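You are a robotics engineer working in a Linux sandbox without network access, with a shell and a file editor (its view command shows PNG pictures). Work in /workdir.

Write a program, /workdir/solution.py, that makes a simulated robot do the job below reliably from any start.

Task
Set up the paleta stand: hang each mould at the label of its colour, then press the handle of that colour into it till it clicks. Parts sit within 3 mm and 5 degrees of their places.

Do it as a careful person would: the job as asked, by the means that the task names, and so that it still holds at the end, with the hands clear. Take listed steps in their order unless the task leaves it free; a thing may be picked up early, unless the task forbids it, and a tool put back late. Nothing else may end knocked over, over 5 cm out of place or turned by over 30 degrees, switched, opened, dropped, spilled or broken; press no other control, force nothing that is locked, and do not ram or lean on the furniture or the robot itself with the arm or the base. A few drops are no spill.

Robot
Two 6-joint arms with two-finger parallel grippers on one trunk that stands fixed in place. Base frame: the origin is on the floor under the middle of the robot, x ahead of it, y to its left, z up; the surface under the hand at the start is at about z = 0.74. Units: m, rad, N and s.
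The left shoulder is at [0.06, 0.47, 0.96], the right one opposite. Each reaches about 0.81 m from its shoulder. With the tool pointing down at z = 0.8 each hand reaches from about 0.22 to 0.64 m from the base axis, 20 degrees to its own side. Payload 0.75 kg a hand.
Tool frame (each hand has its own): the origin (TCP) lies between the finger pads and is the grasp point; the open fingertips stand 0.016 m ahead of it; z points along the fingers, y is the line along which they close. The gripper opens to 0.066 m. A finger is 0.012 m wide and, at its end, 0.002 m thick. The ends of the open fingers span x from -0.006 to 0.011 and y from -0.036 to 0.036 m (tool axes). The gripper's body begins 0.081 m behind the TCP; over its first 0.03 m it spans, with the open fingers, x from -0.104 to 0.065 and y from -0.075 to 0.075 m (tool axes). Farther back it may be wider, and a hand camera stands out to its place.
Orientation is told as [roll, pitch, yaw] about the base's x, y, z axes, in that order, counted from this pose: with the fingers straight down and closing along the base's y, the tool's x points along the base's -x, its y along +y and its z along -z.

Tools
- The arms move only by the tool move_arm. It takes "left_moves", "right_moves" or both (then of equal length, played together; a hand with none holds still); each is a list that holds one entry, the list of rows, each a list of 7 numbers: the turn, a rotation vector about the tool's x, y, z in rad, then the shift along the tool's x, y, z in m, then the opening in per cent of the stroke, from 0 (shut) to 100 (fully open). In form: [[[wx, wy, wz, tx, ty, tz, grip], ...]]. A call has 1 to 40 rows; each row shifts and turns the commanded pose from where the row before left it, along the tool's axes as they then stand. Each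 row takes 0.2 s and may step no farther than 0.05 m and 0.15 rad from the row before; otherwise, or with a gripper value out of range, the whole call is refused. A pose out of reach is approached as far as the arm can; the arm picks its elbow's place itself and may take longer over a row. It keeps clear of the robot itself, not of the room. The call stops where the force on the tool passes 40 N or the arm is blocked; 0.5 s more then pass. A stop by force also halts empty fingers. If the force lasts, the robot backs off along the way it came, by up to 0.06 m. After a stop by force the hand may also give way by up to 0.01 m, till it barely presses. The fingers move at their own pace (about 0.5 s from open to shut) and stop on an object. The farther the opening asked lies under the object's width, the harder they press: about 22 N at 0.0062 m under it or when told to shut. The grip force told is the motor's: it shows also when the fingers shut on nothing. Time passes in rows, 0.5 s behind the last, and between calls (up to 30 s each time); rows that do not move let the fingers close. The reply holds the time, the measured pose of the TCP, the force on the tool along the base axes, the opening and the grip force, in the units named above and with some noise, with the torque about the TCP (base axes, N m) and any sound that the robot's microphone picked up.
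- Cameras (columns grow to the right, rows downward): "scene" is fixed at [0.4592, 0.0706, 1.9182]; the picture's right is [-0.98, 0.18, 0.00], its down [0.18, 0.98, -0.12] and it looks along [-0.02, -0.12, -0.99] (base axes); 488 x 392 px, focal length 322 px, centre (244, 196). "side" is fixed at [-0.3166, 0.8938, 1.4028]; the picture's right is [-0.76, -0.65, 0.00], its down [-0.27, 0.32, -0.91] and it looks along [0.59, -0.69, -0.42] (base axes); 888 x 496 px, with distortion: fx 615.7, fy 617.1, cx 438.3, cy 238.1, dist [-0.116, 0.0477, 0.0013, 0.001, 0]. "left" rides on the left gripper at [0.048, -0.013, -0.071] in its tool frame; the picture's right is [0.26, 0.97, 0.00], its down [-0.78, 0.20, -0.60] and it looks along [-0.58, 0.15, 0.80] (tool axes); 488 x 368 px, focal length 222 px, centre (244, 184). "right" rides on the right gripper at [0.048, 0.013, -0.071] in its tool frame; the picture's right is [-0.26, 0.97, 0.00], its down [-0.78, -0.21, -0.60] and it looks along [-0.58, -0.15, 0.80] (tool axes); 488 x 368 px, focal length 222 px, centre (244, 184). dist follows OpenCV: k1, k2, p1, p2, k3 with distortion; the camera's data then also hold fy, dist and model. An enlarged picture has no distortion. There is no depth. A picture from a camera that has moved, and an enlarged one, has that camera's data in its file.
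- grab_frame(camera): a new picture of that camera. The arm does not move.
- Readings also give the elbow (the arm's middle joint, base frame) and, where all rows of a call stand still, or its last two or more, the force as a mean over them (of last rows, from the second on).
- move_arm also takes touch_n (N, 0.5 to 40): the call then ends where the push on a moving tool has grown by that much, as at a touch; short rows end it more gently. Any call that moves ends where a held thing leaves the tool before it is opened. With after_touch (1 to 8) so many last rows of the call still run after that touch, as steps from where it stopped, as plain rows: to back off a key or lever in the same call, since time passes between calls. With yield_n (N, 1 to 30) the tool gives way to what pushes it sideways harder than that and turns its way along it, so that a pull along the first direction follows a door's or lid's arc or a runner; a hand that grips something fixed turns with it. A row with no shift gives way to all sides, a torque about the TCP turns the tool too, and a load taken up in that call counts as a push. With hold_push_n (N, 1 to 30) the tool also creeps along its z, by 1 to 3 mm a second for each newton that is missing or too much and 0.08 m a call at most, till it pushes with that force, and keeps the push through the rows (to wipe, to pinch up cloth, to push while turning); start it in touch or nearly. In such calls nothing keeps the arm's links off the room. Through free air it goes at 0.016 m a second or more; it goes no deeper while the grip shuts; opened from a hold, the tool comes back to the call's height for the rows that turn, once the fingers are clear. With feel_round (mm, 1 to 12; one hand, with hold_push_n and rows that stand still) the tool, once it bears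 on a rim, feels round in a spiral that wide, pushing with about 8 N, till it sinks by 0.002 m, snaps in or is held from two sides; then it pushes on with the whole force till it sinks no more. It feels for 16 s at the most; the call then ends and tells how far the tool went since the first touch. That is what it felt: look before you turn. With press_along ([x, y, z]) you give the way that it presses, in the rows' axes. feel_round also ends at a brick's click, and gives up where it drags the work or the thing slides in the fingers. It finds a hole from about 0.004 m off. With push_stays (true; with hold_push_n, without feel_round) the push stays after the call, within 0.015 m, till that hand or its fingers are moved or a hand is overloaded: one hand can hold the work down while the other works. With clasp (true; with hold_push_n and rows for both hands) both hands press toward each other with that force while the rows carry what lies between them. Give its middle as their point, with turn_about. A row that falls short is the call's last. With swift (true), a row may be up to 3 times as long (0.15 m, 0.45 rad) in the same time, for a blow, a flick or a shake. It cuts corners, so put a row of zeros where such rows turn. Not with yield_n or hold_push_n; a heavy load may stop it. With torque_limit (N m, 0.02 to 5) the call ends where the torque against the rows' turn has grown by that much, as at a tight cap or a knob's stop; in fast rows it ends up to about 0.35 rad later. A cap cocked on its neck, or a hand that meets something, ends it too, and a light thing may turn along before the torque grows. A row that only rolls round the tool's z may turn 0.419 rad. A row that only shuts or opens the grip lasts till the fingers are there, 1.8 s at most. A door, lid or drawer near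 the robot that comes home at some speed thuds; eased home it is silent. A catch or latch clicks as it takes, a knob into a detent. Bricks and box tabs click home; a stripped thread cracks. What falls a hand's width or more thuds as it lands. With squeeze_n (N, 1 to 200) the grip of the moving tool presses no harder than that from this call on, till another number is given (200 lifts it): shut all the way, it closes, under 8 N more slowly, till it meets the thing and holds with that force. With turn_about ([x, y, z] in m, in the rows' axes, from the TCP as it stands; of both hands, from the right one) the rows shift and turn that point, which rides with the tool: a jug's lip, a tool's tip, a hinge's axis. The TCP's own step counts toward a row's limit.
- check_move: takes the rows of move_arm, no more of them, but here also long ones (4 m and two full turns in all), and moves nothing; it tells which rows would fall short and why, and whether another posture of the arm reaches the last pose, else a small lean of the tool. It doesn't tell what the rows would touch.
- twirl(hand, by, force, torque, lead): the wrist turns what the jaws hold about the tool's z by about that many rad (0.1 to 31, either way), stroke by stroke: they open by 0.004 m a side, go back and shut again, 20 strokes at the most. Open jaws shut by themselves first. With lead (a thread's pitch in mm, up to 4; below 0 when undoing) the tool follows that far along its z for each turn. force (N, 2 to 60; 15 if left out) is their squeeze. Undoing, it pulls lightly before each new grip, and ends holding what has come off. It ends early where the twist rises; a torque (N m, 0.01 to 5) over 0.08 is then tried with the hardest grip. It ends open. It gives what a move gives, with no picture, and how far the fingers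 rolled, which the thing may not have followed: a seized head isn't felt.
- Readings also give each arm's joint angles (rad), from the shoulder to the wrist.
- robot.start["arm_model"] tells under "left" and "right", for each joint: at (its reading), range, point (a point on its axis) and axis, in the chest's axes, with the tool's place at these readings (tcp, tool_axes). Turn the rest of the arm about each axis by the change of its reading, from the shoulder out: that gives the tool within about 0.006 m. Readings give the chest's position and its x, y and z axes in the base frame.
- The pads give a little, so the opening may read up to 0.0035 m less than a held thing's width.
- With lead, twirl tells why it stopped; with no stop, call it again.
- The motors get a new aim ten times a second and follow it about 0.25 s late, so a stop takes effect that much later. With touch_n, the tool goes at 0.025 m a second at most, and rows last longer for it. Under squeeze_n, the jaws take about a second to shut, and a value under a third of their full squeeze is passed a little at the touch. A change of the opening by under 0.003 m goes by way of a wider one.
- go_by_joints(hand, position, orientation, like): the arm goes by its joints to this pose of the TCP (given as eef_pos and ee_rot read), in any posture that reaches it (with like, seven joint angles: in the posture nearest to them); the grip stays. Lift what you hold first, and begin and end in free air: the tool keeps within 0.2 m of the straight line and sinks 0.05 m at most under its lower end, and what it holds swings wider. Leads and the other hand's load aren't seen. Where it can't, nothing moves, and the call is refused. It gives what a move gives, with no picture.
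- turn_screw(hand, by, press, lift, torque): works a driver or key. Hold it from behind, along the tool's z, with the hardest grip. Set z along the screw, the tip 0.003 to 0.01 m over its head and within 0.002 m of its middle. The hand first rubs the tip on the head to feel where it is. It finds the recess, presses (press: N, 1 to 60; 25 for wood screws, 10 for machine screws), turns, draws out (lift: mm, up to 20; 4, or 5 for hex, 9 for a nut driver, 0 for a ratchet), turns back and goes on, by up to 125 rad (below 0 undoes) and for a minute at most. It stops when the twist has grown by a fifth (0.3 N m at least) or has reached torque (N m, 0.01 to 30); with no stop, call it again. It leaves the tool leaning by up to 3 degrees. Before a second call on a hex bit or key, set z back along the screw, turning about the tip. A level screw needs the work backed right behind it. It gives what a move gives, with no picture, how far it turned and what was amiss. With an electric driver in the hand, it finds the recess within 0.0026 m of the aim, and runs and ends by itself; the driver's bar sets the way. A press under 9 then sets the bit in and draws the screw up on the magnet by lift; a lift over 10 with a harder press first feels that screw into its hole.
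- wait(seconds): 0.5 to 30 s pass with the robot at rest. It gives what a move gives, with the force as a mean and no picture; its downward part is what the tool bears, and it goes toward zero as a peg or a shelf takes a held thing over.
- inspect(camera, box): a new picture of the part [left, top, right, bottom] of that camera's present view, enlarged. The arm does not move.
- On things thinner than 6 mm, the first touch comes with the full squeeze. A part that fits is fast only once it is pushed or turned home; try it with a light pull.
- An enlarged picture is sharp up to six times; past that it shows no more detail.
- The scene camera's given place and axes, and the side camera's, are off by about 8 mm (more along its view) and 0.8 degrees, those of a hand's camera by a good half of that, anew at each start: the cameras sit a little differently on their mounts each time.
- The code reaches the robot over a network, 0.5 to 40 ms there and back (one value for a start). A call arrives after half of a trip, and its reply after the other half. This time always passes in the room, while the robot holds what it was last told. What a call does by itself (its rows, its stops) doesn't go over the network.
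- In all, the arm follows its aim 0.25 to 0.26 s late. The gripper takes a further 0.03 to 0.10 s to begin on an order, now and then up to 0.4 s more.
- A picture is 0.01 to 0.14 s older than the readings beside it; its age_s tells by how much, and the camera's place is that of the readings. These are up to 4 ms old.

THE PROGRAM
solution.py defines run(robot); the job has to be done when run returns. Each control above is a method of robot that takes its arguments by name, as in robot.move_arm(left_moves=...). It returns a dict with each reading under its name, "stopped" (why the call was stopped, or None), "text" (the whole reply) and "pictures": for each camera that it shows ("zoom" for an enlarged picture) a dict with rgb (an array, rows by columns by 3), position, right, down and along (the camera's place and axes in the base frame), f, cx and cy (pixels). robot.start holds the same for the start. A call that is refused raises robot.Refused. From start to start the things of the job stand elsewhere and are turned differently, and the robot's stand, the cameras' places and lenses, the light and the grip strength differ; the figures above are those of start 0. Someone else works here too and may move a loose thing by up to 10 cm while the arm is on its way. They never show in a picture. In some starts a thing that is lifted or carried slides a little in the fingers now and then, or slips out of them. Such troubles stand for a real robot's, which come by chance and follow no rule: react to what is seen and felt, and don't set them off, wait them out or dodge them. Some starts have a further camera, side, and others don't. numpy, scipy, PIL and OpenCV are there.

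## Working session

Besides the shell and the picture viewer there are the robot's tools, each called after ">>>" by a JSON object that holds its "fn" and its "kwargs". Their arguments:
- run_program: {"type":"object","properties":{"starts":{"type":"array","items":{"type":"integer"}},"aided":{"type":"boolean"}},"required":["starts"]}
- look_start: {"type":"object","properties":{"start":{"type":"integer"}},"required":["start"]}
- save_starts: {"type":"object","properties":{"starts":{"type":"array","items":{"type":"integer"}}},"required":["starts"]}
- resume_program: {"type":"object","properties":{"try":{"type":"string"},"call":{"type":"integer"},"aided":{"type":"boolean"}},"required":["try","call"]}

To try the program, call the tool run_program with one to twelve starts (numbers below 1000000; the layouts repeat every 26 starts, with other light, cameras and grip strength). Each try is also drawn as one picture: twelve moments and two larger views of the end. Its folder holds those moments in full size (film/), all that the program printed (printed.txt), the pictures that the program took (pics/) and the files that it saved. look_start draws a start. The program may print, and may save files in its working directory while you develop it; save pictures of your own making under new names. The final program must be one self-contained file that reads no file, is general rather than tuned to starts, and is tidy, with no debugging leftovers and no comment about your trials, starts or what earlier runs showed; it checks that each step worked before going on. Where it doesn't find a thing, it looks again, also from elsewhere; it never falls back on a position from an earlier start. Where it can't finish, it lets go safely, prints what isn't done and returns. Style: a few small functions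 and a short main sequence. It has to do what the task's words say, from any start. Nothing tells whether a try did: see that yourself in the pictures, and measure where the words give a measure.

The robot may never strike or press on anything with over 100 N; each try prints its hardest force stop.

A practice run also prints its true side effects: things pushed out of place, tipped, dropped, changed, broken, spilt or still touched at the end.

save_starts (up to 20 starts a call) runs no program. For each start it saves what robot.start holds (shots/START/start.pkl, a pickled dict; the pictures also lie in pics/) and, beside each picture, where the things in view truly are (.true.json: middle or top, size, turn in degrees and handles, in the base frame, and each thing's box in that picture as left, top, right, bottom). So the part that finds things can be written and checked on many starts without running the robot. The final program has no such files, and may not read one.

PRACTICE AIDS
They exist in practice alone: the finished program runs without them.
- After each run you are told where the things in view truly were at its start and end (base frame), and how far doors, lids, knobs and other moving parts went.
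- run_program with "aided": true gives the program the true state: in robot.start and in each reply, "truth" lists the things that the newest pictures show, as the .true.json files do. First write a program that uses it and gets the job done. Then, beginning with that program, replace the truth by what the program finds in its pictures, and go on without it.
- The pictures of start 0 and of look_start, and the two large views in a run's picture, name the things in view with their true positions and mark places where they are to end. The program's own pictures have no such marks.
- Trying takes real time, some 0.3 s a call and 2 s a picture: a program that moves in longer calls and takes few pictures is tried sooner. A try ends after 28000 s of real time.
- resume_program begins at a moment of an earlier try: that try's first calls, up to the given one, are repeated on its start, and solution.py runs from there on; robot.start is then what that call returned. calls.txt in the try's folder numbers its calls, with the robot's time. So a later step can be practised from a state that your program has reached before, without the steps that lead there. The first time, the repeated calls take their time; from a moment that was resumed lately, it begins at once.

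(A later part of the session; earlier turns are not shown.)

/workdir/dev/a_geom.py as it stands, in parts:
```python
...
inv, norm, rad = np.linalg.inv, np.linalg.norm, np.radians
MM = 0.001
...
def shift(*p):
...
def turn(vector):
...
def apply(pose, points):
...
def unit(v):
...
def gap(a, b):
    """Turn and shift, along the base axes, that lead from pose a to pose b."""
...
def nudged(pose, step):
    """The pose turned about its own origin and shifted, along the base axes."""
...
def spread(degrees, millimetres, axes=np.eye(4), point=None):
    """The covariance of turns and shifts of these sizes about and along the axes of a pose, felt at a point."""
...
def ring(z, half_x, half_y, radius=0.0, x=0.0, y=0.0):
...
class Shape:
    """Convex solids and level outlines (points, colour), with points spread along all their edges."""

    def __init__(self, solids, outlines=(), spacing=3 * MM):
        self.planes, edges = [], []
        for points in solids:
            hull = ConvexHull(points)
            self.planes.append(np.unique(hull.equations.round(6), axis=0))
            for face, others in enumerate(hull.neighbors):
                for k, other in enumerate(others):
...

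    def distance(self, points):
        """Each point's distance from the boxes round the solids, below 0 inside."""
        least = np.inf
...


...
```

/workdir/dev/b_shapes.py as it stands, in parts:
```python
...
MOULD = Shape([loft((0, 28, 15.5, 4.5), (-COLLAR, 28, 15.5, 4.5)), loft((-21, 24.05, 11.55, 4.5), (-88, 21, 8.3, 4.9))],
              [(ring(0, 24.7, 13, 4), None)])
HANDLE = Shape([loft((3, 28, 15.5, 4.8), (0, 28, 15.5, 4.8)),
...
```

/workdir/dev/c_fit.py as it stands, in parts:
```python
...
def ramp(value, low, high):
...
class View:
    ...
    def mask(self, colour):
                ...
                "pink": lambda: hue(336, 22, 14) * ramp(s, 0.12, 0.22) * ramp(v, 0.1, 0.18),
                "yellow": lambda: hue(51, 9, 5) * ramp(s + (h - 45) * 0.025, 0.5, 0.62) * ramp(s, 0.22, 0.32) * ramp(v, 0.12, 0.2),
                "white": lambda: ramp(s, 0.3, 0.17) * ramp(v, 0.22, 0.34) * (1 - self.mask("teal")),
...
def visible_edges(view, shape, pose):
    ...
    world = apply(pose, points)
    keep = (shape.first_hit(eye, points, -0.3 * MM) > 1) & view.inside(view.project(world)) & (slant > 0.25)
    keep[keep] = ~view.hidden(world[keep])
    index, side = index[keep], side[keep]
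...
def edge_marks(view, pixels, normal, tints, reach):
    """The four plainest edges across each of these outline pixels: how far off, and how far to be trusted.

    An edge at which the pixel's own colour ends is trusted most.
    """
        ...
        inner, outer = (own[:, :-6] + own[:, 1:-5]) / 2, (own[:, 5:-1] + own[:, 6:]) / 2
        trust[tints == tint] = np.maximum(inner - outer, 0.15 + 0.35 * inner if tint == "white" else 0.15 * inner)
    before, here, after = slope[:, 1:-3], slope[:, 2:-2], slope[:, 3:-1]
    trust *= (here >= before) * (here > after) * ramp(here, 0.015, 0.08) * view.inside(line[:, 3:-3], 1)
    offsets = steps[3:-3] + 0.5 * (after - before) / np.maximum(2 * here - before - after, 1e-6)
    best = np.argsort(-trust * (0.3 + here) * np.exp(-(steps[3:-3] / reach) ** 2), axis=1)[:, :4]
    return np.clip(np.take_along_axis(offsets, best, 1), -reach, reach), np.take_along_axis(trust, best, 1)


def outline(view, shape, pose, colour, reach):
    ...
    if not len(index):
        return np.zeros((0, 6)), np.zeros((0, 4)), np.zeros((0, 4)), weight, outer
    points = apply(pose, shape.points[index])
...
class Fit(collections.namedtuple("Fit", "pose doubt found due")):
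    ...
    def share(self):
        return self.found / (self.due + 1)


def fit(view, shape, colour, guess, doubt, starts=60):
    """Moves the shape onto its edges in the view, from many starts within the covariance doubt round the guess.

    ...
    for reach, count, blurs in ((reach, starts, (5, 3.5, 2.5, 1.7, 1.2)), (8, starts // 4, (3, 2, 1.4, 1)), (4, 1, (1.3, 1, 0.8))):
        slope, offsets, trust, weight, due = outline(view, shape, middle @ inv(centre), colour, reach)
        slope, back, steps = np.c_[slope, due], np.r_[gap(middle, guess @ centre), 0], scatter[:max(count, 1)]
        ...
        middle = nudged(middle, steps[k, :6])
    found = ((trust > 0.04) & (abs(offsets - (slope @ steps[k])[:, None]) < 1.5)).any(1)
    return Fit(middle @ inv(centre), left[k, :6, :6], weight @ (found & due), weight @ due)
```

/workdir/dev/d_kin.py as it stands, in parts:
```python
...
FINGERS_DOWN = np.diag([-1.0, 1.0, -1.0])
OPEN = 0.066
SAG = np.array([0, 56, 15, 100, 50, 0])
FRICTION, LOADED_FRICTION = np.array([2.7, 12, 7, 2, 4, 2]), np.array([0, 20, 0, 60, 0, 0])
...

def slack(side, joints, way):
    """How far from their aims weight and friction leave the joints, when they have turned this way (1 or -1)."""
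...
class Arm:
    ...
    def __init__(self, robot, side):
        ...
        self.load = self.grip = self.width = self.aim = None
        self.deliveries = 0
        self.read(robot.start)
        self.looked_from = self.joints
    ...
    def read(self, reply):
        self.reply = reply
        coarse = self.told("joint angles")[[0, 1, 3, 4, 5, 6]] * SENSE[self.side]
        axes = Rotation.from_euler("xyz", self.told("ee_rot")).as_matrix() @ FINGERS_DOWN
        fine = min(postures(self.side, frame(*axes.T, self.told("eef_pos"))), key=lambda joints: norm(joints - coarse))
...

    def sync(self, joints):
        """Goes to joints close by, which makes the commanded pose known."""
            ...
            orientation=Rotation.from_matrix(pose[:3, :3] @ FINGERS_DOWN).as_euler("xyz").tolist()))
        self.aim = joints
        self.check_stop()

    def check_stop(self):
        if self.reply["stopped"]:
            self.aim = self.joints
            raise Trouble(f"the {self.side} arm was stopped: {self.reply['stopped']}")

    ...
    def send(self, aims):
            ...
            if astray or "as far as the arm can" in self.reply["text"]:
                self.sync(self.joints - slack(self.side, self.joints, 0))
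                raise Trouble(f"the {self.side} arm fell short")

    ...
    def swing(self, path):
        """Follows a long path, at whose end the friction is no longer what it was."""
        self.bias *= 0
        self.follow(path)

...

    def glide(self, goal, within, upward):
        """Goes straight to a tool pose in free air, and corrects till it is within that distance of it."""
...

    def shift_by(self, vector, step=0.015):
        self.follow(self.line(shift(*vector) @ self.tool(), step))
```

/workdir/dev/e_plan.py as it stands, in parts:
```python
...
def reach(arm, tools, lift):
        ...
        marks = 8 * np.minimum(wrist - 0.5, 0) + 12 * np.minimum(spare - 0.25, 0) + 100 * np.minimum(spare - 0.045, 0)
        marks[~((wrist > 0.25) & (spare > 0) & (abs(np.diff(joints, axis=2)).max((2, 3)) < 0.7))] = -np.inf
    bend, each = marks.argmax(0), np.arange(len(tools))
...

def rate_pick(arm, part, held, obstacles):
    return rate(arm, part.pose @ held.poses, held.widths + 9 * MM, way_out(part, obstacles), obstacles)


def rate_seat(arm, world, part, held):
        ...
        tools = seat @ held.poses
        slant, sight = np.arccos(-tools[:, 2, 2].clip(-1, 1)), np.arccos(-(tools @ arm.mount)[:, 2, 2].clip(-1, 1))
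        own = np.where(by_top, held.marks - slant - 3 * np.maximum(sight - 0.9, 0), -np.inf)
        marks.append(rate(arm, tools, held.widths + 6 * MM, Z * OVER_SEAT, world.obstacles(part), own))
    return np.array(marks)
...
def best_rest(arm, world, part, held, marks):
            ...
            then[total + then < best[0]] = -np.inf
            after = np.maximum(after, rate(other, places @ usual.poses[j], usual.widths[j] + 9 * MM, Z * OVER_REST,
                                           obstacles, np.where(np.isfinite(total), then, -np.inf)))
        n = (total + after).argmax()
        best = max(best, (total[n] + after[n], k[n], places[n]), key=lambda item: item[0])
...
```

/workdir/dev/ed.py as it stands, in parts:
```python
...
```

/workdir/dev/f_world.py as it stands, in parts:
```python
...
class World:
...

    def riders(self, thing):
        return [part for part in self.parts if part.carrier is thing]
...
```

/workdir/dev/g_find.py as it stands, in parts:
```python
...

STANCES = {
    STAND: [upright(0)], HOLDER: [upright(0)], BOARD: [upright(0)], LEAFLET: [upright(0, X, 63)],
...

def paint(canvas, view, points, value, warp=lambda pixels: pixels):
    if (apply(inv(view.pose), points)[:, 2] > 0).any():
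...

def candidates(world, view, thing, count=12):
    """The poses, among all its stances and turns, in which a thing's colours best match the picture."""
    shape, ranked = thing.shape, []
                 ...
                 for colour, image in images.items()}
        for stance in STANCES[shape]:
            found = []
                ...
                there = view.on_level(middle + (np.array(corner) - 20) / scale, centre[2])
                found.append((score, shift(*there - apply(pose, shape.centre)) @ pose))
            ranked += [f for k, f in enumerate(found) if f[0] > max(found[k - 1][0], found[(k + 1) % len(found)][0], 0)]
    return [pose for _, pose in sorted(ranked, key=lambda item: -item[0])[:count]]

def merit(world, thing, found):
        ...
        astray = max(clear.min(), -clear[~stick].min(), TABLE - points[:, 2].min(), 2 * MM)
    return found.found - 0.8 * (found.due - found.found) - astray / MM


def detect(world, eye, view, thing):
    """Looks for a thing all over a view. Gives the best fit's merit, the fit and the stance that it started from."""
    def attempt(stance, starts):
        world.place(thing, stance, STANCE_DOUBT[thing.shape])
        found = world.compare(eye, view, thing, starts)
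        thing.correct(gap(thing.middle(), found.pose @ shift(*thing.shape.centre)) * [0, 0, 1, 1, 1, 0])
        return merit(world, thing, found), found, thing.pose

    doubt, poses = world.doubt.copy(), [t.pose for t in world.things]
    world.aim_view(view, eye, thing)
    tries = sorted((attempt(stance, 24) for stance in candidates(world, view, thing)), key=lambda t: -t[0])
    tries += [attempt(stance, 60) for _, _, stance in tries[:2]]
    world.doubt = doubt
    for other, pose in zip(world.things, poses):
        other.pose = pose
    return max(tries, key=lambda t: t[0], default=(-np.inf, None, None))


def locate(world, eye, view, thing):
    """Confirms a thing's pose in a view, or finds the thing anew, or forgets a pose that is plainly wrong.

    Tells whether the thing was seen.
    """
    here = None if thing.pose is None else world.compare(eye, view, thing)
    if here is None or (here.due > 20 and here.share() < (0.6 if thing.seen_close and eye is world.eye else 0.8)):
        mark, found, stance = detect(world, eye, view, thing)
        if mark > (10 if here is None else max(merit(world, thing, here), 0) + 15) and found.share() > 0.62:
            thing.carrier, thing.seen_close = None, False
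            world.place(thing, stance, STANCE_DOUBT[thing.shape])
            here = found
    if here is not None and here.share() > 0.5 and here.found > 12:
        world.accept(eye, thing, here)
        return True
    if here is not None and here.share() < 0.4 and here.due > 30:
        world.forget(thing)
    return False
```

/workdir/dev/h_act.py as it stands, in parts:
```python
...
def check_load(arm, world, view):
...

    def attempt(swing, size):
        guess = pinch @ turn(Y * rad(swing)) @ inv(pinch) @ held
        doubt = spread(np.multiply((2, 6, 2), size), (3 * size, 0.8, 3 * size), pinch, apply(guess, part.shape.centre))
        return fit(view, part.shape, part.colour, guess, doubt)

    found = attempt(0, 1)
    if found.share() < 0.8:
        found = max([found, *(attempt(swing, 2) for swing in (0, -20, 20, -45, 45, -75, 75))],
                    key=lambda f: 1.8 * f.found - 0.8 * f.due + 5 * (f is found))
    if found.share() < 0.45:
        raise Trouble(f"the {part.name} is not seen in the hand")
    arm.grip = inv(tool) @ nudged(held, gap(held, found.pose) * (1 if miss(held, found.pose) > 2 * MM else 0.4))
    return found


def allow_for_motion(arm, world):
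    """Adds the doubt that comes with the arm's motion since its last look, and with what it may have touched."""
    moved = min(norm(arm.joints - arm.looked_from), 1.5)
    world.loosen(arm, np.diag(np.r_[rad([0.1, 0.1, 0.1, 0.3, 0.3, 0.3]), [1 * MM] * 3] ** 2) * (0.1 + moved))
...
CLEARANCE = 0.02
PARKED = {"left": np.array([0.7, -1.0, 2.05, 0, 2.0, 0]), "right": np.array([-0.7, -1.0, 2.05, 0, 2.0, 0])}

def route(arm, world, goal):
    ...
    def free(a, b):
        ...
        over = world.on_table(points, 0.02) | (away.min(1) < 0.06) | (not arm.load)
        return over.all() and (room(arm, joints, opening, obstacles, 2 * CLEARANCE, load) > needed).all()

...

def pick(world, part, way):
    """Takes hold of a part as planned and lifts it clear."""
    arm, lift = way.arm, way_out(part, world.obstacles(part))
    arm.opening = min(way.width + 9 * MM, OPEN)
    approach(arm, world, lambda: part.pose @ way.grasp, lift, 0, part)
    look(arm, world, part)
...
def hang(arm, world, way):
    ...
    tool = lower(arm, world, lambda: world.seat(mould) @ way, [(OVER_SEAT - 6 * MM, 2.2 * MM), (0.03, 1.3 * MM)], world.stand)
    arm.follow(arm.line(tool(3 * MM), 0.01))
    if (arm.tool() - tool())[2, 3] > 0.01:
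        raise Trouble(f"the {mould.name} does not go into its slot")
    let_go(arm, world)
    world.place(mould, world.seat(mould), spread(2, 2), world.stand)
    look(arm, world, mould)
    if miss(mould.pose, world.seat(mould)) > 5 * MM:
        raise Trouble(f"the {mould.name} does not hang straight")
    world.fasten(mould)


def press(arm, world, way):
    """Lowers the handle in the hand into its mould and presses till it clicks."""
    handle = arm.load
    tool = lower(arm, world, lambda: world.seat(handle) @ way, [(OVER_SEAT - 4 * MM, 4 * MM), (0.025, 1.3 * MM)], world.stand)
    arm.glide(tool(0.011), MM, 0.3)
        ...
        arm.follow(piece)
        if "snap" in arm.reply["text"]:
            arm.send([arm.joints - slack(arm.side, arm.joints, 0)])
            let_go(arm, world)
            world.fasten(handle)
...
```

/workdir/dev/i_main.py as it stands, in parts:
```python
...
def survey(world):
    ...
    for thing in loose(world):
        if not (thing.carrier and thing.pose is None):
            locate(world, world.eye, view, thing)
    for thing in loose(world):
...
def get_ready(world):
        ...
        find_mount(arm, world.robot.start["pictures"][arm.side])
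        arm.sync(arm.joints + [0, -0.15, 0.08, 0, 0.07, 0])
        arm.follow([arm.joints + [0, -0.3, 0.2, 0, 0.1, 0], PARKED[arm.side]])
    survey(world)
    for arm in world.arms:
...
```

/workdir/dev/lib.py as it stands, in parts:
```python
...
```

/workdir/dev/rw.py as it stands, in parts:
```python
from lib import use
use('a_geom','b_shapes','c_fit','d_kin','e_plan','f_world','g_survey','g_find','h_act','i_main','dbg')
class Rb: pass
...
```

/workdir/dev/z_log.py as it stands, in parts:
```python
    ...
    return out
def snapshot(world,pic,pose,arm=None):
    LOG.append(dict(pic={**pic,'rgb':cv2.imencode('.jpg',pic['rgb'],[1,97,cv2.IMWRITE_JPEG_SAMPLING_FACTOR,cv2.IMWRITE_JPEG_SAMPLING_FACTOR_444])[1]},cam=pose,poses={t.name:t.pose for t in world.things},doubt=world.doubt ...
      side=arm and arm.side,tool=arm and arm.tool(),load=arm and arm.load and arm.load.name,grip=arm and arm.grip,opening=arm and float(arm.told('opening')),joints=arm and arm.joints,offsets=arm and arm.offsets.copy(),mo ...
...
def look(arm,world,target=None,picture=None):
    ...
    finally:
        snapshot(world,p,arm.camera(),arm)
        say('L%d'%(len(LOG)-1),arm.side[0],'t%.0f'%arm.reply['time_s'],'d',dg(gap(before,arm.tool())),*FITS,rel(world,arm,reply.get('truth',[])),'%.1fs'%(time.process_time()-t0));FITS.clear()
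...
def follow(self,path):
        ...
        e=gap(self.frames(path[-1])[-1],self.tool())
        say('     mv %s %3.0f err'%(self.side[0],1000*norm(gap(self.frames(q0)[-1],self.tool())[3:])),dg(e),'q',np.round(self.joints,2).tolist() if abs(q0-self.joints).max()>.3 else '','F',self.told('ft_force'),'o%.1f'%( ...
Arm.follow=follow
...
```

```bash
cd /workdir/dev; cp -r /workdir/dev /workdir/tmp/dev_bak1; cat > t1.py <<'EOF'
from ed import sub
sub('a_geom','''    """Convex solids and level outlines (points, colour), with points spread along all their edges."""

    def __init__(self, solids, outlines=(), spacing=3 * MM):
        self.planes, edges = [], []
''','''    """Convex solids and level outlines (points, colour), with points spread along all their edges.

    Outlines inside a solid show through its throats, which are level rings.
    """

    def __init__(self, solids, outlines=(), spacing=3 * MM, throats=()):
        self.planes, self.throats, edges = [], throats, []
''')
sub('a_geom','''    def distance(self, points):
        """Each point's distance from the boxes''','''    def shows_inside(self, eye, points):
        seen = np.full(len(points), bool(self.throats))
        for corner in (throat.max(0) for throat in self.throats):
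            there = points + (eye - points) * (corner[2] - points[:, 2:]) / (eye[2] - points[:, 2:])
            seen &= (abs(there) < corner - 0.5 * MM)[:, :2].all(1) | (points[:, 2] >= corner[2])
        return seen

    def distance(self, points):
        """Each point's distance from the boxes''')
sub('b_shapes','''              [(ring(0, 24.7, 13, 4), None)])''','''              [(ring(*size), None) for size in ((-1.5, 24.8, 12.3, 4.8), (-19.3, 24.7, 12.3, 4.3), (-81.7, 18.5, 5.6, 4.8))],
              throats=[ring(0, 27, 14.5), ring(-1.6, 24.8, 12.3), ring(-20, 21.8, 9.6)])''')
sub('c_fit','''    keep = (shape.first_hit(eye, points, -0.3 * MM) > 1) & view.inside(view.project(world)) & (slant > 0.25)
''','''    keep = (shape.first_hit(eye, points, -0.3 * MM) > 1) | ((shape.tag[index] >= 0) & shape.shows_inside(eye, points))
    keep &= view.inside(view.project(world)) & (slant > 0.25)
''')
sub('z_log','def snapshot(world,pic,pose,arm=None):\n    LOG.append(dict(','def snapshot(world,pic,pose,arm=None,truth=None):\n    LOG.append(dict(truth=truth,')
sub('z_log','snapshot(world,p,arm.camera(),arm)','snapshot(world,p,arm.camera(),arm,reply.get("truth"))')
EOF
python3 t1.py; cat > ds.py <<'EOF'
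# dataset of looks whose logged estimate agreed with the truth; plus the hard ones
from rw import *
import re
def cases(runs):
    for run in runs:
        L=loadlog(run);txt=open(sorted(glob.glob(f'/workdir/runs/*{run}/log.txt'))[-1]).read().split('\n');tgt=None
        for line in txt:
            if line.startswith('## pick'): tgt=line.split()[2]
            m=re.match(r'L(\d+) [lr] .*E\[(.*?)\] tilt (\d+)/(\d+)',line)
            if m and tgt:
                i=int(m[1])
                if i>200: break
                name=[n for n in L[i]['poses'] if ' ' in n and ''.join(w[0] for w in n.split())==tgt][0]
                yield run,L,i,name,np.array(m[2].split(),float),int(m[3]),int(m[4])
RUNS=('019_start0','021_start0','021_start1','021_start2','021_start3')
EOF
cat > t4.py <<'EOF'
from ds import *
import rw
V=sys.argv[1]
src=open('c_fit.py').read()
old='np.maximum(inner - outer, 0.15 + 0.35 * inner if tint == "white" else 0.15 * inner)'
new={'0':old,'1':'0.3 + 0.3 * (inner - outer).clip(0) + 0.1 * inner if tint == "white" else np.maximum(inner - outer, 0.15 * inner)',
 '2':'0.4 + 0.2 * (inner - outer) + 0.1 * inner if tint == "white" else np.maximum(inner - outer, 0.15 * inner)',
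 '3':'0.5 + 0.15 * (inner - outer) if tint == "white" else np.maximum(inner - outer, 0.15 * inner)'}[V]
exec(src.replace(old,new),rw.__dict__);exec(src.replace(old,new),globals())
rng=np.random.default_rng(1);res=collections.defaultdict(list)
for run,L,i,name,E,t0,t1 in cases(RUNS):
    if V!='0' and 'white' not in name: continue
    w,a,v=restore(L,i);p=next(t for t in w.things if t.name==name)
    P=a.tool()@a.grip if a.load else p.pose
    if P is None or abs(t0-t1)>3: continue
    w.aim_view(v,a,p);ref=fit(v,p.shape,p.colour,P,spread(.7,.5))
    errs=[]
    for k in range(3):
        G=nudged(P@shift(*p.shape.centre),rng.normal(size=6)*np.r_[[rad(2.5)]*3,[2*MM]*3])@shift(*-p.shape.centre)
        f=fit(v,p.shape,p.colour,G,spread(2.5,2))
        errs.append((abs(np.degrees(np.arccos(f.pose[2,2]))-t1),norm((apply(f.pose,GRIPP:=np.array([0,0,.036 if p.shape is HANDLE else -.011]))-apply(P,GRIPP)))*1000,f.share()))
    res[('W' if 'white' in name else 'c')+name.split()[1][0]+('L' if a.load else 'T')]+=errs
for k,e in sorted(res.items()):
    e=np.array(e);print(V,k,len(e),'tilt',np.percentile(e[:,0],[50,90,98]).round(1),'pos',np.percentile(e[:,1],[50,90,98]).round(1),'share',np.percentile(e[:,2],[2,10,50]).round(2))
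EOF
export OMP_NUM_THREADS=1; (python3 t4.py 0 > ../tmp/o1 2>&1 &) ; for v in 1 2 3; do python3 t4.py $v; done; sleep 5; cat ../tmp/o1
```

```text
1 WhL 45 tilt [0.7 3.9 5.6] pos [0.9 3.4 6.1] share [0.68 0.82 0.93]
1 WhT 60 tilt [0.7 3.7 4.9] pos [1.2 3.4 5.3] share [0.7  0.77 0.96]
1 WmL 225 tilt [0.3 0.8 4.5] pos [0.3 1.1 4.3] share [0.75 0.9  0.95]
1 WmT 249 tilt [0.4 1.  2.6] pos [0.7 3.7 5. ] share [0.58 0.79 0.95]
2 WhL 45 tilt [0.7 3.9 5.7] pos [0.9 3.8 6.1] share [0.73 0.86 0.93]
2 WhT 60 tilt [0.7 3.5 5. ] pos [1.1 3.4 5.3] share [0.74 0.77 0.96]
2 WmL 225 tilt [0.3 0.8 4.5] pos [0.3 1.1 5. ] share [0.74 0.9  0.95]
2 WmT 249 tilt [0.4 1.  4.1] pos [0.7 3.6 5.7] share [0.64 0.81 0.96]
3 WhL 45 tilt [0.6 3.9 6. ] pos [0.9 3.8 6.1] share [0.73 0.87 0.93]
3 WhT 60 tilt [0.6 3.3 4.9] pos [1.2 3.4 5.3] share [0.67 0.78 0.97]
3 WmL 225 tilt [0.3 0.7 4.2] pos [0.3 1.1 4.5] share [0.74 0.89 0.95]
3 WmT 249 tilt [0.4 1.  4.1] pos [0.7 3.7 5.7] share [0.65 0.82 0.96]
0 WhL 45 tilt [0.9 3.2 4.1] pos [1.2 3.  5.1] share [0.82 0.88 0.94]
0 WhT 60 tilt [0.9 3.4 5.6] pos [0.9 3.1 5.6] share [0.71 0.79 0.96]
0 WmL 225 tilt [0.3 0.8 3.2] pos [0.3 1.1 5. ] share [0.66 0.89 0.95]
0 WmT 249 tilt [0.5 1.5 4.5] pos [0.8 3.6 5.2] share [0.58 0.76 0.95]
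0 chL 120 tilt [0.4 1.1 3.8] pos [0.3 1.8 3.8] share [0.57 0.78 0.93]
0 chT 162 tilt [0.7 1.6 3.6] pos [0.4 1.6 4.1] share [0.76 0.81 0.93]
0 cmL 453 tilt [0.5 1.1 2.2] pos [0.3 0.7 4.2] share [0.39 0.79 0.93]
0 cmT 519 tilt [0.5 1.3 3.8] pos [0.4 2.  3.9] share [0.43 0.87 0.95]
```

```bash
cd /workdir/dev; cat > t1.py <<'EOF'
from ed import sub
# --- fit
sub('c_fit','''        trust[tints == tint] = np.maximum(inner - outer, 0.15 + 0.35 * inner if tint == "white" else 0.15 * inner)
''','''        ends = (inner - outer).clip(0)
        trust[tints == tint] = 0.3 + 0.3 * ends + 0.1 * inner if tint == "white" else np.maximum(ends, 0.08 + 0.12 * inner)
''')
sub('c_fit','''    trust *= (here >= before) * (here > after) * ramp(here, 0.015, 0.08) * view.inside(line[:, 3:-3], 1)
''','''    sure = np.where(trust > 0.11, 1, 0.6)
    trust *= (here >= before) * (here > after) * ramp(here, 0.015, 0.08) * view.inside(line[:, 3:-3], 1)
''')
sub('c_fit','''    return np.clip(np.take_along_axis(offsets, best, 1), -reach, reach), np.take_along_axis(trust, best, 1)
''','''    return (np.take_along_axis(marks, best, 1) for marks in (offsets.clip(-reach, reach), trust, sure * (trust > 0.04)))
''')
sub('c_fit','''    """The four plainest edges across each of these outline pixels: how far off, and how far to be trusted.

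    An edge at which the pixel's own colour ends is trusted most.''','''    """The four plainest edges across each of these outline pixels: how far off, how trusted, and what they count.

    An edge at which the pixel's own colour ends is trusted most; one without that colour counts less.''')
sub('c_fit','return np.zeros((0, 6)), np.zeros((0, 4)), np.zeros((0, 4)), weight, outer','return np.zeros((0, 6)), *np.zeros((3, 0, 4)), weight, outer')
sub('c_fit','slope, offsets, trust, weight, due = outline','slope, offsets, trust, counts, weight, due = outline')
sub('c_fit','''    found = ((trust > 0.04) & (abs(offsets - (slope @ steps[k])[:, None]) < 1.5)).any(1)
    return Fit(middle @ inv(centre), left[k, :6, :6], weight @ (found & due), weight @ due)
''','''    found = (counts * (abs(offsets - (slope @ steps[k])[:, None]) < 1.5)).max(1, initial=0)
    return tempered(Fit(middle @ inv(centre), left[k, :6, :6], weight @ (found * due), weight @ due), centre, guess, doubt)
''')
sub('c_fit','''def fit(view, shape, colour''','''def tempered(found, centre, guess, doubt):
    """A fit counts for less against its guess the less of its outline was found."""
    learnt = inv(found.doubt) - inv(doubt)
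    damping = inv(np.eye(6) + learnt @ spread(1.2, 1) * (0.2 + 5 * ramp(found.share(), 0.85, 0.5)) ** 2)
    left = inv(inv(doubt) + damping @ learnt)
    step = left @ damping @ inv(found.doubt) @ gap(guess @ centre, found.pose @ centre)
    return found._replace(pose=nudged(guess @ centre, step) @ inv(centre), doubt=(left + left.T) / 2)


def fit(view, shape, colour''')
sub('c_fit','''ramp(s + (h - 45) * 0.025, 0.5, 0.62) * ramp(s, 0.22, 0.32) * ramp(v, 0.12, 0.2),''','''ramp(s + (h - 45) * 0.025 + 0.25 * ramp(v, 0.85, 0.97), 0.5, 0.62)
                * ramp(s, 0.2, 0.3) * ramp(v, 0.12, 0.2),''')
# --- arm
sub('d_kin','''def slack(side''','''def outreach(joints):
    """How far the wrist is from the upright axis of the shoulder. Near that axis the force reading runs wild."""
    lean, bend = joints[..., 1], joints[..., 2]
    return KINK * np.cos(lean) + UPPER * np.sin(lean) + FOREARM * np.sin(lean + bend)


def slack(side''')
sub('d_kin','''        self.deliveries = 0
''','''        self.deliveries, self.in_step, self.clicked = 0, False, False
''')
sub('d_kin','''        self.reply = reply
''','''        self.reply = reply
        self.clicked |= "snap" in reply.get("text", "")
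''')
sub('d_kin','''        self.aim = joints
        self.check_stop()

    def check_stop(self):
        if self.reply["stopped"]:
            self.aim = self.joints
''','''        self.aim, self.in_step = joints, True
        self.check_stop()

    def check_stop(self):
        if self.reply["stopped"]:
            self.aim, self.in_step = self.joints, False
''')
sub('d_kin','''                self.sync(self.joints - slack(self.side, self.joints, 0))
                raise''','''                self.sync(self.at_ease())
                raise''')
sub('d_kin','''    def sync(self, joints):''','''    def at_ease(self):
        """The aims that hold the arm where it is without pressing on anything."""
        return self.joints - slack(self.side, self.joints, 0)

    def sync(self, joints):''')
sub('d_kin','''        self.bias *= 0
''','''        if not self.in_step:
            self.sync(self.at_ease())
        self.bias *= 0
''')
s=open('d_kin.py').read();a=s.index('    def glide(');b=s.index('    def shift_by')
s=s[:a]+'''    def creep(self, goal):
        """Goes straight to a tool pose, bit by bit so as to stop early where something is in the way."""
        for joints in self.line(goal, 0.013):
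            aim, start = self.frames(joints)[-1], self.tool()
            self.follow([joints])
            if gap(self.tool(), aim)[3:] @ unit(gap(start, aim)[3:]) > 7 * MM:
                raise Trouble(f"something is in the {self.side} hand's way")
            error = np.clip(self.joints - joints, -0.012, 0.012)
            self.bias = np.clip(self.bias + 0.7 * error * [self.way > 0, self.way < 0], -0.015, 0.015)

    def glide(self, goal, within, upward):
        """Creeps to a tool pose, and corrects till it is within that distance of it."""
        stops = []
        for _ in range(3):
            self.creep(goal)
            stops.append(self.tool())
            if miss(stops[-1], goal, upward) < within:
                return
        if miss(stops[-1], goal, 1) > 3.5 * MM and max(miss(stops[0], stop, 1) for stop in stops) < 1.5 * MM:
            raise Trouble(f"something holds the {self.side} hand back")

'''+s[b:];open('d_kin.py','w').write(s)
sub('e_plan','''        marks[~((wrist > 0.25)''','''        marks += 20 * np.minimum(outreach(joints).min(2) - 0.2, 0)
        marks[~((wrist > 0.25) & (outreach(joints).min(2) > LEAST_OUTREACH)''')
sub('e_plan','''marks[~((wrist > 0.25) & (outreach(joints).min(2) > LEAST_OUTREACH) & (spare > 0) & (abs(np.diff(joints, axis=2)).max((2, 3)) < 0.7))] = -np.inf''',
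'''smooth = (wrist > 0.25) & (abs(np.diff(joints, axis=2)).max((2, 3)) < 0.7)
        marks[~(smooth & (spare > 0) & (outreach(joints).min(2) > LEAST_OUTREACH))] = -np.inf''')
sub('d_kin','OPEN = 0.066\n','OPEN, LEAST_OUTREACH = 0.066, 0.125\n')
sub('e_plan','''    return rate(arm, part.pose @ held.poses, held.widths + 9 * MM, way_out(part, obstacles), obstacles)
''','''    tools = part.pose @ held.poses
    return rate(arm, tools, held.widths + 9 * MM, way_out(part, obstacles), obstacles, sight_mark(arm, tools) / 2)
''')
sub('e_plan','''def rate_pick(''','''def sight_mark(arm, tools):
    """The camera sees best when it looks down."""
    return -3 * np.maximum(np.arccos(-(tools @ arm.mount)[:, 2, 2].clip(-1, 1)) - 0.9, 0)


def rate_pick(''')
sub('e_plan','''        slant, sight = np.arccos(-tools[:, 2, 2].clip(-1, 1)), np.arccos(-(tools @ arm.mount)[:, 2, 2].clip(-1, 1))
        own = np.where(by_top, held.marks - slant - 3 * np.maximum(sight - 0.9, 0), -np.inf)
''','''        own = np.where(by_top, held.marks - np.arccos(-tools[:, 2, 2].clip(-1, 1)) + sight_mark(arm, tools), -np.inf)
''')
sub('e_plan','''            after = np.maximum(after, rate(other, places @ usual.poses[j], usual.widths[j] + 9 * MM, Z * OVER_REST,
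                                           obstacles, np.where(np.isfinite(total), then, -np.inf)))
''','''            tools = places @ usual.poses[j]
            then = np.where(np.isfinite(total), then + sight_mark(other, tools) / 2, -np.inf)
            after = np.maximum(after, rate(other, tools, usual.widths[j] + 9 * MM, Z * OVER_REST, obstacles, then))
''')
# --- acting
sub('h_act','''{"left": np.array([0.7, -1.0, 2.05, 0, 2.0, 0]), "right": np.array([-0.7, -1.0, 2.05, 0, 2.0, 0])}''','''{"left": np.array([0.25, -0.62, 1.9, 0, 1.8, 0]), "right": np.array([-0.1, -0.62, 1.9, 0, 1.8, 0])}''')
sub('h_act','''        return over.all() and (room''','''        out = outreach(joints).min() > min(LEAST_OUTREACH, outreach(ends).min() - MM)
        return out and over.all() and (room''')
s=open('h_act.py').read();a=s.index('    def attempt(swing, size):');b=s.index('def allow_for_motion')
s=s[:a]+'''    def attempt(swing, size):
        guess = pinch @ turn(Y * rad(swing)) @ inv(pinch) @ held
        doubt = spread(np.multiply((1, 2, 1), size), (1.3 * size, 0.6, 1.3 * size), pinch, apply(guess, part.shape.centre))
        return fit(view, part.shape, part.colour, guess, doubt)

    found = attempt(0, 1)
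    if found.share() < 0.9:
        found = max(found, attempt(0, 4), key=lambda f: f.score() + 4 * (f is found))
    if found.share() < 0.75:
        found = max([found, *(attempt(swing, 4) for swing in (-18, 18, -36, 36, -55, 55, -75, 75))],
                    key=lambda f: f.score() * (f.share() > found.share() + 0.1 or f is found) + 10 * (f is found))
    if found.share() < 0.45:
        raise Trouble(f"the {part.name} is not seen in the hand")
    arm.grip = inv(tool) @ found.pose
    return found


'''+s[b:];open('h_act.py','w').write(s)
sub('c_fit','''        return self.found / (self.due + 1)
''','''        return self.found / (self.due + 1)

    def score(self):
        return self.found - 0.8 * (self.due - self.found)
''')
sub('g_find','found.found - 0.8 * (found.due - found.found) - astray','found.score() - astray')
sub('h_act','''def pick(world, part, way):''','''def best_opening(arm, world, part, way):
    """The opening that leaves most play round the part without coming close to anything else."""
    joints = reach(arm, (part.pose @ way.grasp)[None], 0 * Z)[1][0, :3]

    def mark(opening):
        return (room(arm, joints, opening, [(part.shape, part.pose)], 0.01).min() + 0.1 * opening
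                + 3 * room(arm, joints, opening, world.obstacles(part), 6 * MM).min())

    return max(np.minimum(way.width + np.arange(9, 26, 4) * MM, OPEN), key=mark)


def pick(world, part, way):''')
sub('h_act','''    arm.opening = min(way.width + 9 * MM, OPEN)
''','''    arm.opening = best_opening(arm, world, part, way)
''')
sub('h_act','''    arm.follow(arm.line(tool(3 * MM), 0.01))
    if (arm.tool() - tool())[2, 3] > 0.01:
        raise Trouble(f"the {mould.name} does not go into its slot")
''','''    arm.creep(tool(3 * MM))
''')
sub('h_act','''    handle = arm.load
''','''    handle, arm.clicked = arm.load, False
''')
sub('h_act','''        if "snap" in arm.reply["text"]:
            arm.send([arm.joints - slack(arm.side, arm.joints, 0)])
''','''        if arm.clicked:
            arm.send([arm.at_ease()])
''')
EOF
python3 t1.py; python3 - <<'EOF'
import pickle,numpy as np
print(np.array([pickle.load(open(f'/workdir/shots/{s}/start.pkl','rb'))['pictures']['scene']['position'] for s in range(26)]).round(2).T)
print(np.array([np.r_[(p:=pickle.load(open(f'/workdir/shots/{s}/start.pkl','rb')))['left_eef_pos'],p['right_eef_pos']] for s in range(26)]).round(2).T)
EOF
```

```text
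[[ 0.46  0.55 -0.14  0.68  0.27  0.65  0.74  0.62  0.75  0.68  0.6   0.36
   0.21  0.12  0.58  0.48  0.68  0.39  0.62 -0.03  0.13  0.46 -0.15  0.58
   0.73 -0.13]
 [ 0.07 -0.19  0.   -0.11  0.1  -0.29 -0.23 -0.17  0.08  0.09 -0.03  0.2
   0.28 -0.22 -0.24  0.15 -0.04  0.16 -0.02  0.06  0.3   0.09 -0.27 -0.1
   0.   -0.12]
 [ 1.92  1.83  1.48  1.89  1.82  2.18  1.78  1.9   1.83  1.84  1.85  1.83
   1.82  1.86  1.89  1.82  2.19  1.97  2.19  2.17  2.16  1.83  2.15  1.89
   1.84  2.16]]
[[ 0.33  0.34  0.38  0.33  0.31  0.34  0.33  0.34  0.38  0.34  0.34  0.32
   0.31  0.27  0.28  0.35  0.34  0.33  0.35  0.27  0.33  0.29  0.29  0.32
   0.36  0.38]
 [ 0.12  0.11  0.18  0.14  0.18  0.09  0.13  0.12  0.18  0.11  0.09  0.15
   0.17  0.1   0.06  0.07  0.08  0.14  0.05  0.11  0.13  0.04  0.05  0.14
   0.22  0.18]
 [ 1.04  1.01  0.98  1.01  1.07  0.98  1.05  1.02  1.    1.    0.98  1.06
   1.08  1.09  1.06  1.    0.98  1.03  0.98  1.08  1.04  1.06  1.05  1.02
   1.07  0.98]
 [ 0.35  0.31  0.34  0.34  0.34  0.42  0.41  0.3   0.3   0.32  0.31  0.33
   0.26  0.33  0.37  0.31  0.41  0.27  0.32  0.34  0.27  0.39  0.35  0.34
   0.34  0.34]
 [-0.23 -0.16 -0.09 -0.1  -0.11 -0.28 -0.21 -0.18 -0.18 -0.15 -0.17 -0.14
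  -0.12 -0.14 -0.3  -0.17 -0.32 -0.1  -0.36 -0.08 -0.12 -0.39 -0.32 -0.1
  -0.08 -0.11]
 [ 1.03  1.04  1.03  1.03  0.98  1.    0.98  1.09  1.1   1.06  1.07  1.05
   1.08  1.04  1.01  1.06  1.07  1.09  1.08  1.02  1.07  1.07  1.08  1.04
   0.98  1.01]]
```

```bash
cd /workdir/dev; cat > t2.py <<'EOF'
from pl1 import *
W=[mkworld(s) for s in range(26)]
print([round(w.right,2) for w in W])
for L,R in (([.7,-1,2.05,0,2,0],[-.7,-1,2.05,0,2,0]),([.25,-.62,1.9,0,1.8,0],[-.1,-.62,1.9,0,1.8,0]),([.8,-.62,1.85,0,2,0],[-.3,-.62,1.85,0,2,0]),([.8,-.62,1.85,0,2,0],[-.45,-.62,1.85,0,2,0]),([.8,-.62,1.85,0,2,0],[-.6,-.62,1.85,0,2,-1.]),([.8,-.62,1.85,0,2,0],[-.6,-.62,1.85,0,2,1.]),([.8,-.5,1.55,0,2,0],[-.45,-.5,1.55,0,2,0])):
    out=[];rm=[]
    for s,w in enumerate(W):
        v=View(w.robot.start['pictures']['scene'])
        for a,q in zip(w.arms,(L,R)): a.joints=np.array(q,float)
        v.hiders=sum([a.fingers(a.tool())+a.body() for a in w.arms],[])
        for p in w.parts:
            h=v.hidden(apply(p.pose,PART_POINTS[p.shape])).mean()
            if h>.1: out.append('%d:%.1f'%(s,h))
        rm.append([room(a,a.joints[None],OPEN,w.obstacles(),.1)[0] for a in w.arms])
    print(R,outreach(np.array(R)).round(3),np.min(rm,0).round(3),w.arms[1].tool()[:3,3],out)
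EOF
python3 t2.py
```

```text
[np.float64(-0.68), np.float64(-0.68), np.float64(-0.62), np.float64(-0.65), np.float64(-0.64), np.float64(-0.74), np.float64(-0.67), np.float64(-0.67), np.float64(-0.67), np.float64(-0.68), np.float64(-0.78), np.float64(-0.67), np.float64(-0.63), np.float64(-0.64), np.float64(-0.77), np.float64(-0.73), np.float64(-0.76), np.float64(-0.64), np.float64(-0.77), np.float64(-0.63), np.float64(-0.68), np.float64(-0.78), np.float64(-0.77), np.float64(-0.62), np.float64(-0.66), np.float64(-0.63)]
[-0.7, -1, 2.05, 0, 2, 0] 0.04 [0.1  0.03] [ 0.1  -0.51  1.12] []
[-0.1, -0.62, 1.9, 0, 1.8, 0] 0.162 [0.1  0.06] [ 0.23 -0.49  1.13] ['22:1.0']
[-0.3, -0.62, 1.85, 0, 2, 0] 0.157 [0.1  0.04] [ 0.19 -0.51  1.14] ['22:1.0']
[-0.45, -0.62, 1.85, 0, 2, 0] 0.157 [0.1  0.01] [ 0.19 -0.53  1.14] ['22:0.7']
[-0.6, -0.62, 1.85, 0, 2, -1.0] 0.157 [ 0.1 -0. ] [ 0.17 -0.55  1.14] ['22:0.2']
[-0.6, -0.62, 1.85, 0, 2, 1.0] 0.157 [ 0.1  -0.05] [ 0.17 -0.55  1.14] []
[-0.45, -0.5, 1.55, 0, 2, 0] 0.169 [0.1 0. ] [ 0.23 -0.55  1.2 ] ['22:0.4']
```

```bash
cd /workdir/dev; cat > t1.py <<'EOF'
from ed import sub
sub('h_act','''np.array([0.25, -0.62, 1.9, 0, 1.8, 0]), "right": np.array([-0.1, -0.62, 1.9, 0, 1.8, 0])''','''np.array([0.6, -0.62, 1.85, 0, 2.0, 0]), "right": np.array([-0.3, -0.62, 1.85, 0, 2.0, 0])''')
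s=open('g_find.py').read()
a=s.index('STANCES = {');b=s.index('def paint')
s=s[:a]+'''FLAT, FIRM, LEANING = spread((0.05, 0.05, 5), (10, 10, 0.2)), spread((1.5, 1.5, 6), (6, 6, 1.5)), spread(8, (6, 6, 5))
STANCES = {
    **{shape: [(upright(0), FLAT)] for shape in (STAND, HOLDER, BOARD)},
    LEAFLET: [(upright(0, X, 63), spread(3, (15, 15, 3)))],
    MOULD: [*((pose, FIRM) for pose in (*RESTS[MOULD], upright(88), upright(0, X, 180))),
            (shift(0, 0, 0.008) @ lying(MOULD, X, 90), spread((4, 4, 6), (6, 6, 4)))],
    HANDLE: [*((pose, FIRM) for pose in (*RESTS[HANDLE], upright(85.5))),
             *((pose, LEANING) for pose in (lying(HANDLE, X, 90), lying(HANDLE, X, 105), lying(HANDLE, Y, 90), upright(66),
                                            upright(66, X, 15), upright(66, Y, 15)))],
}


'''+s[b:]
s=s.replace('''    """The poses, among all its stances and turns, in which a thing's colours best match the picture."""''','''    """The stances (pose and doubt), among all there are, in which a thing's colours best match the picture."""''')
s=s.replace('for stance in STANCES[shape]:','for stance, doubt in STANCES[shape]:').replace('found.append((score, shift(*there - apply(pose, shape.centre)) @ pose))','found.append((score, shift(*there - apply(pose, shape.centre)) @ pose, doubt))')
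s=s.replace('return [pose for _, pose in sorted(ranked, key=lambda item: -item[0])[:count]]','return [item[1:] for item in sorted(ranked, key=lambda item: -item[0])[:count]]').replace('thing, count=12','thing, count=16')
a=s.index('def detect(')
s=s[:a]+'''def detect(world, eye, view, thing):
    """Looks for a thing all over a view. Gives the best fit's merit, the fit and the stance that it started from."""
    def attempt(pose, doubt, starts):
        world.place(thing, pose, doubt)
        found = world.compare(eye, view, thing, starts)
        thing.correct(gap(thing.middle(), found.pose @ shift(*thing.shape.centre)) * [0, 0, 1, 1, 1, 0])
        return merit(world, thing, found) + 0.06 * found.found * (doubt is FIRM), found, (thing.pose, doubt)

    doubt, poses = world.doubt.copy(), [t.pose for t in world.things]
    world.aim_view(view, eye, thing)
    stances = candidates(world, view, thing)
    if thing in world.parts and world.stand.pose is not None and (thing.shape is MOULD or world.moulds[thing.colour].carrier):
        stances.append((world.seat(thing), spread(4, 3)))
    tries = sorted((attempt(*stance, 24) for stance in stances), key=lambda t: -t[0])
    tries += [attempt(*stance, 60) for _, _, stance in tries[:3]]
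    world.doubt = doubt
    for other, pose in zip(world.things, poses):
        other.pose = pose
    return max(tries, key=lambda t: t[0], default=(-np.inf, None, None))


def track(world, eye, view, thing):
    """Fits a thing where it is thought to be or, if that is plainly better, as if it had been nudged from there."""
    here, doubt = world.compare(eye, view, thing), world.doubt.copy()
    if here.share() < 0.85 and here.due > 20 and not thing.carrier:
        world.loosen(thing, LEANING if thing in world.parts else FLAT)
        nudged_fit = world.compare(eye, view, thing)
        if nudged_fit.share() > here.share() + 0.08 and nudged_fit.score() > here.score() + 6:
            return nudged_fit
        world.doubt = doubt
    return here


def locate(world, eye, view, thing):
    """Confirms a thing's pose in a view, or finds the thing anew, or forgets a pose that is plainly wrong.

    A part in its seat is given up only if it is plainly seen elsewhere. Tells whether the thing was seen.
    """
    here = None if thing.pose is None else track(world, eye, view, thing)
    enough = 0.45 if thing.carrier else 0.6 if thing.seen_close and eye is world.eye else 0.8
    if here is None or (here.due > 20 and here.share() < enough):
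        mark, found, stance = detect(world, eye, view, thing)
        needed = 10 if here is None else max(merit(world, thing, here), 25 * bool(thing.carrier)) + 15
        if mark > needed and found.share() > 0.62 and not (thing.carrier and norm(gap(thing.pose, found.pose)[3:]) < 0.02):
            thing.carrier, thing.seen_close, here = None, False, found
            world.place(thing, *stance)
    if here is not None and here.share() > 0.5 and here.found > 12:
        world.accept(eye, thing, here)
        if thing.shape is MOULD and not thing.carrier and world.in_seat(thing):
            world.fasten(thing)
        return True
    if here is not None and here.share() < 0.4 and here.due > 30 and not thing.carrier:
        world.forget(thing)
    return False
'''
open('g_find.py','w').write(s)
sub('f_world','''    def riders(self''','''    def in_seat(self, part):
        return self.stand.pose is not None and min(
            miss(part.pose @ way, self.seat(part)) for way in (np.eye(4), HALF_TURN)) < 3.5 * MM

    def riders(self''')
sub('h_act','''    if miss(mould.pose, world.seat(mould)) > 5 * MM:
        raise Trouble(f"the {mould.name} does not hang straight")
    world.fasten(mould)
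''','''    if not mould.carrier:
        raise Trouble(f"the {mould.name} is not seen to hang straight")
''')
sub('i_main','''        if not (thing.carrier and thing.pose is None):
''','''        covered = thing.shape is MOULD and world.handles[thing.colour].carrier
        if not (covered or thing.carrier and thing.pose is None):
''')
sub('i_main','''        arm.sync(arm.joints + [0, -0.15, 0.08, 0, 0.07, 0])
        arm.follow([arm.joints + [0, -0.3, 0.2, 0, 0.1, 0], PARKED[arm.side]])
''','''        arm.sync(arm.joints + [0, -0.1, 0, 0, 0.1, 0])
        arm.follow([PARKED[arm.side]])
''')
sub('z_log','''    return out
def snapshot''','''    return out
def snapshot''')
sub('z_log',"if not l.startswith(('left','right','chest','time'))","if not l.startswith(('left','right','chest','time','head','stops so'))")
EOF
python3 t1.py; cat t_det.py; cat truth.py
```

```text
from lib import use
use('a_geom','b_shapes','c_fit','d_kin','e_plan','f_world','g_survey','g_find','truth','dbg')
class Rb: pass
files={int(f[-12:-10])%26:f for f in glob.glob('/workdir/runs/01[456]*/scene.pkl')}
for s in map(int,sys.argv[1:]):
    d=pickle.load(open(files[s],'rb'));rb=Rb();rb.start=pickle.load(open(f'/workdir/shots/{s}/start.pkl','rb'));rb.start['pictures']['scene']=d['scene']
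    w=World(rb);v=View(d['scene']);w.set_table(*table_edges(v));t0=time.time();out=[]
    tr={thing_of(w,t['name']):t for t in d['truth']};F={}
    for k in range(2):
      for t in [w.leaflet,*[t for t in w.things if t is not w.leaflet]]:
        if t.pose is None: F[t]=detect(w,w.eye,v,t),k
    for t,(f,k) in F.items():
        n=''.join(x[0] for x in t.name.split()) if ' ' in t.name else t.name[:2]
        o='%s%s:%.2f'%(n,'*'*k,f.found/(f.due+1e-9))
        if t.pose is None: out.append(o+'NONE');continue
        if t in tr and t is not w.leaflet:
            e=(t.middle()[:3,3]-tr[t]['centre'])*1000
            if t is w.stand: e0=e*[1,1,0]
            e=e-e0;tl=np.degrees(np.arccos(t.pose[2,2]))
            if norm(e[:2])>12 or abs(e[2])>7 or abs(tl-tr[t]['tilt'])>9: o+='(%d %d %d t%d/%d)'%(*e,tl,tr[t]['tilt'])
        if f.found<.8*f.due or len(o)>7: out.append(o)
    print(s,'%.0fs'%(time.time()-t0),' '.join(out),flush=True)
    pickle.dump({'eye':w.eye.pose,'table':table_edges(View(d['scene'],w.eye.pose)),**{t.name:t.pose for t in w.things}},open(f'/workdir/tmp/det{s}.pkl','wb'))
    v.hiders=[];v.pose=w.eye.pose;im=draw(v,w.placed());cv2.imwrite(f'/workdir/tmp/det{s}.png',im[...,::-1])
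def true_pose(t):
    n=t['name'];c=np.array(t['centre']);R=turn(Z*rad(t['yaw']));tilt=t['tilt']
    if 'mould' in n and 'board' not in n: return shift(*c)@R@turn(X*rad(tilt))@shift(0,0,.044)
    if 'paleta handle' in n:
        if tilt>60 and c[2]>.7625 and tilt>107: return shift(*c)@R@turn(Y*rad(tilt))@shift(0,0,.0095)
        return shift(*c)@R@turn(-X*rad(tilt))@shift(0,0,.0095)
    if 'leaflet' in n: return shift(c[0],c[1],TABLE)@R@shift(0,-.096,0)@turn(X*LEAFLET_LEAN)
    return shift(c[0],c[1],TABLE)@R
def thing_of(w,n):
    p=n.split()
    if len(p)==3 and p[1]=='paleta': return (w.moulds if p[2]=='mould' else w.handles)[p[0]]
    return {'paleta stand':w.stand,'handle holder':w.holder,'mould board':w.board,'paleta leaflet':w.leaflet}.get(n)
def truth_world(w,things):
    for t in things:
        th=thing_of(w,t['name'])
        if th is not None: th.pose=true_pose(t)
```

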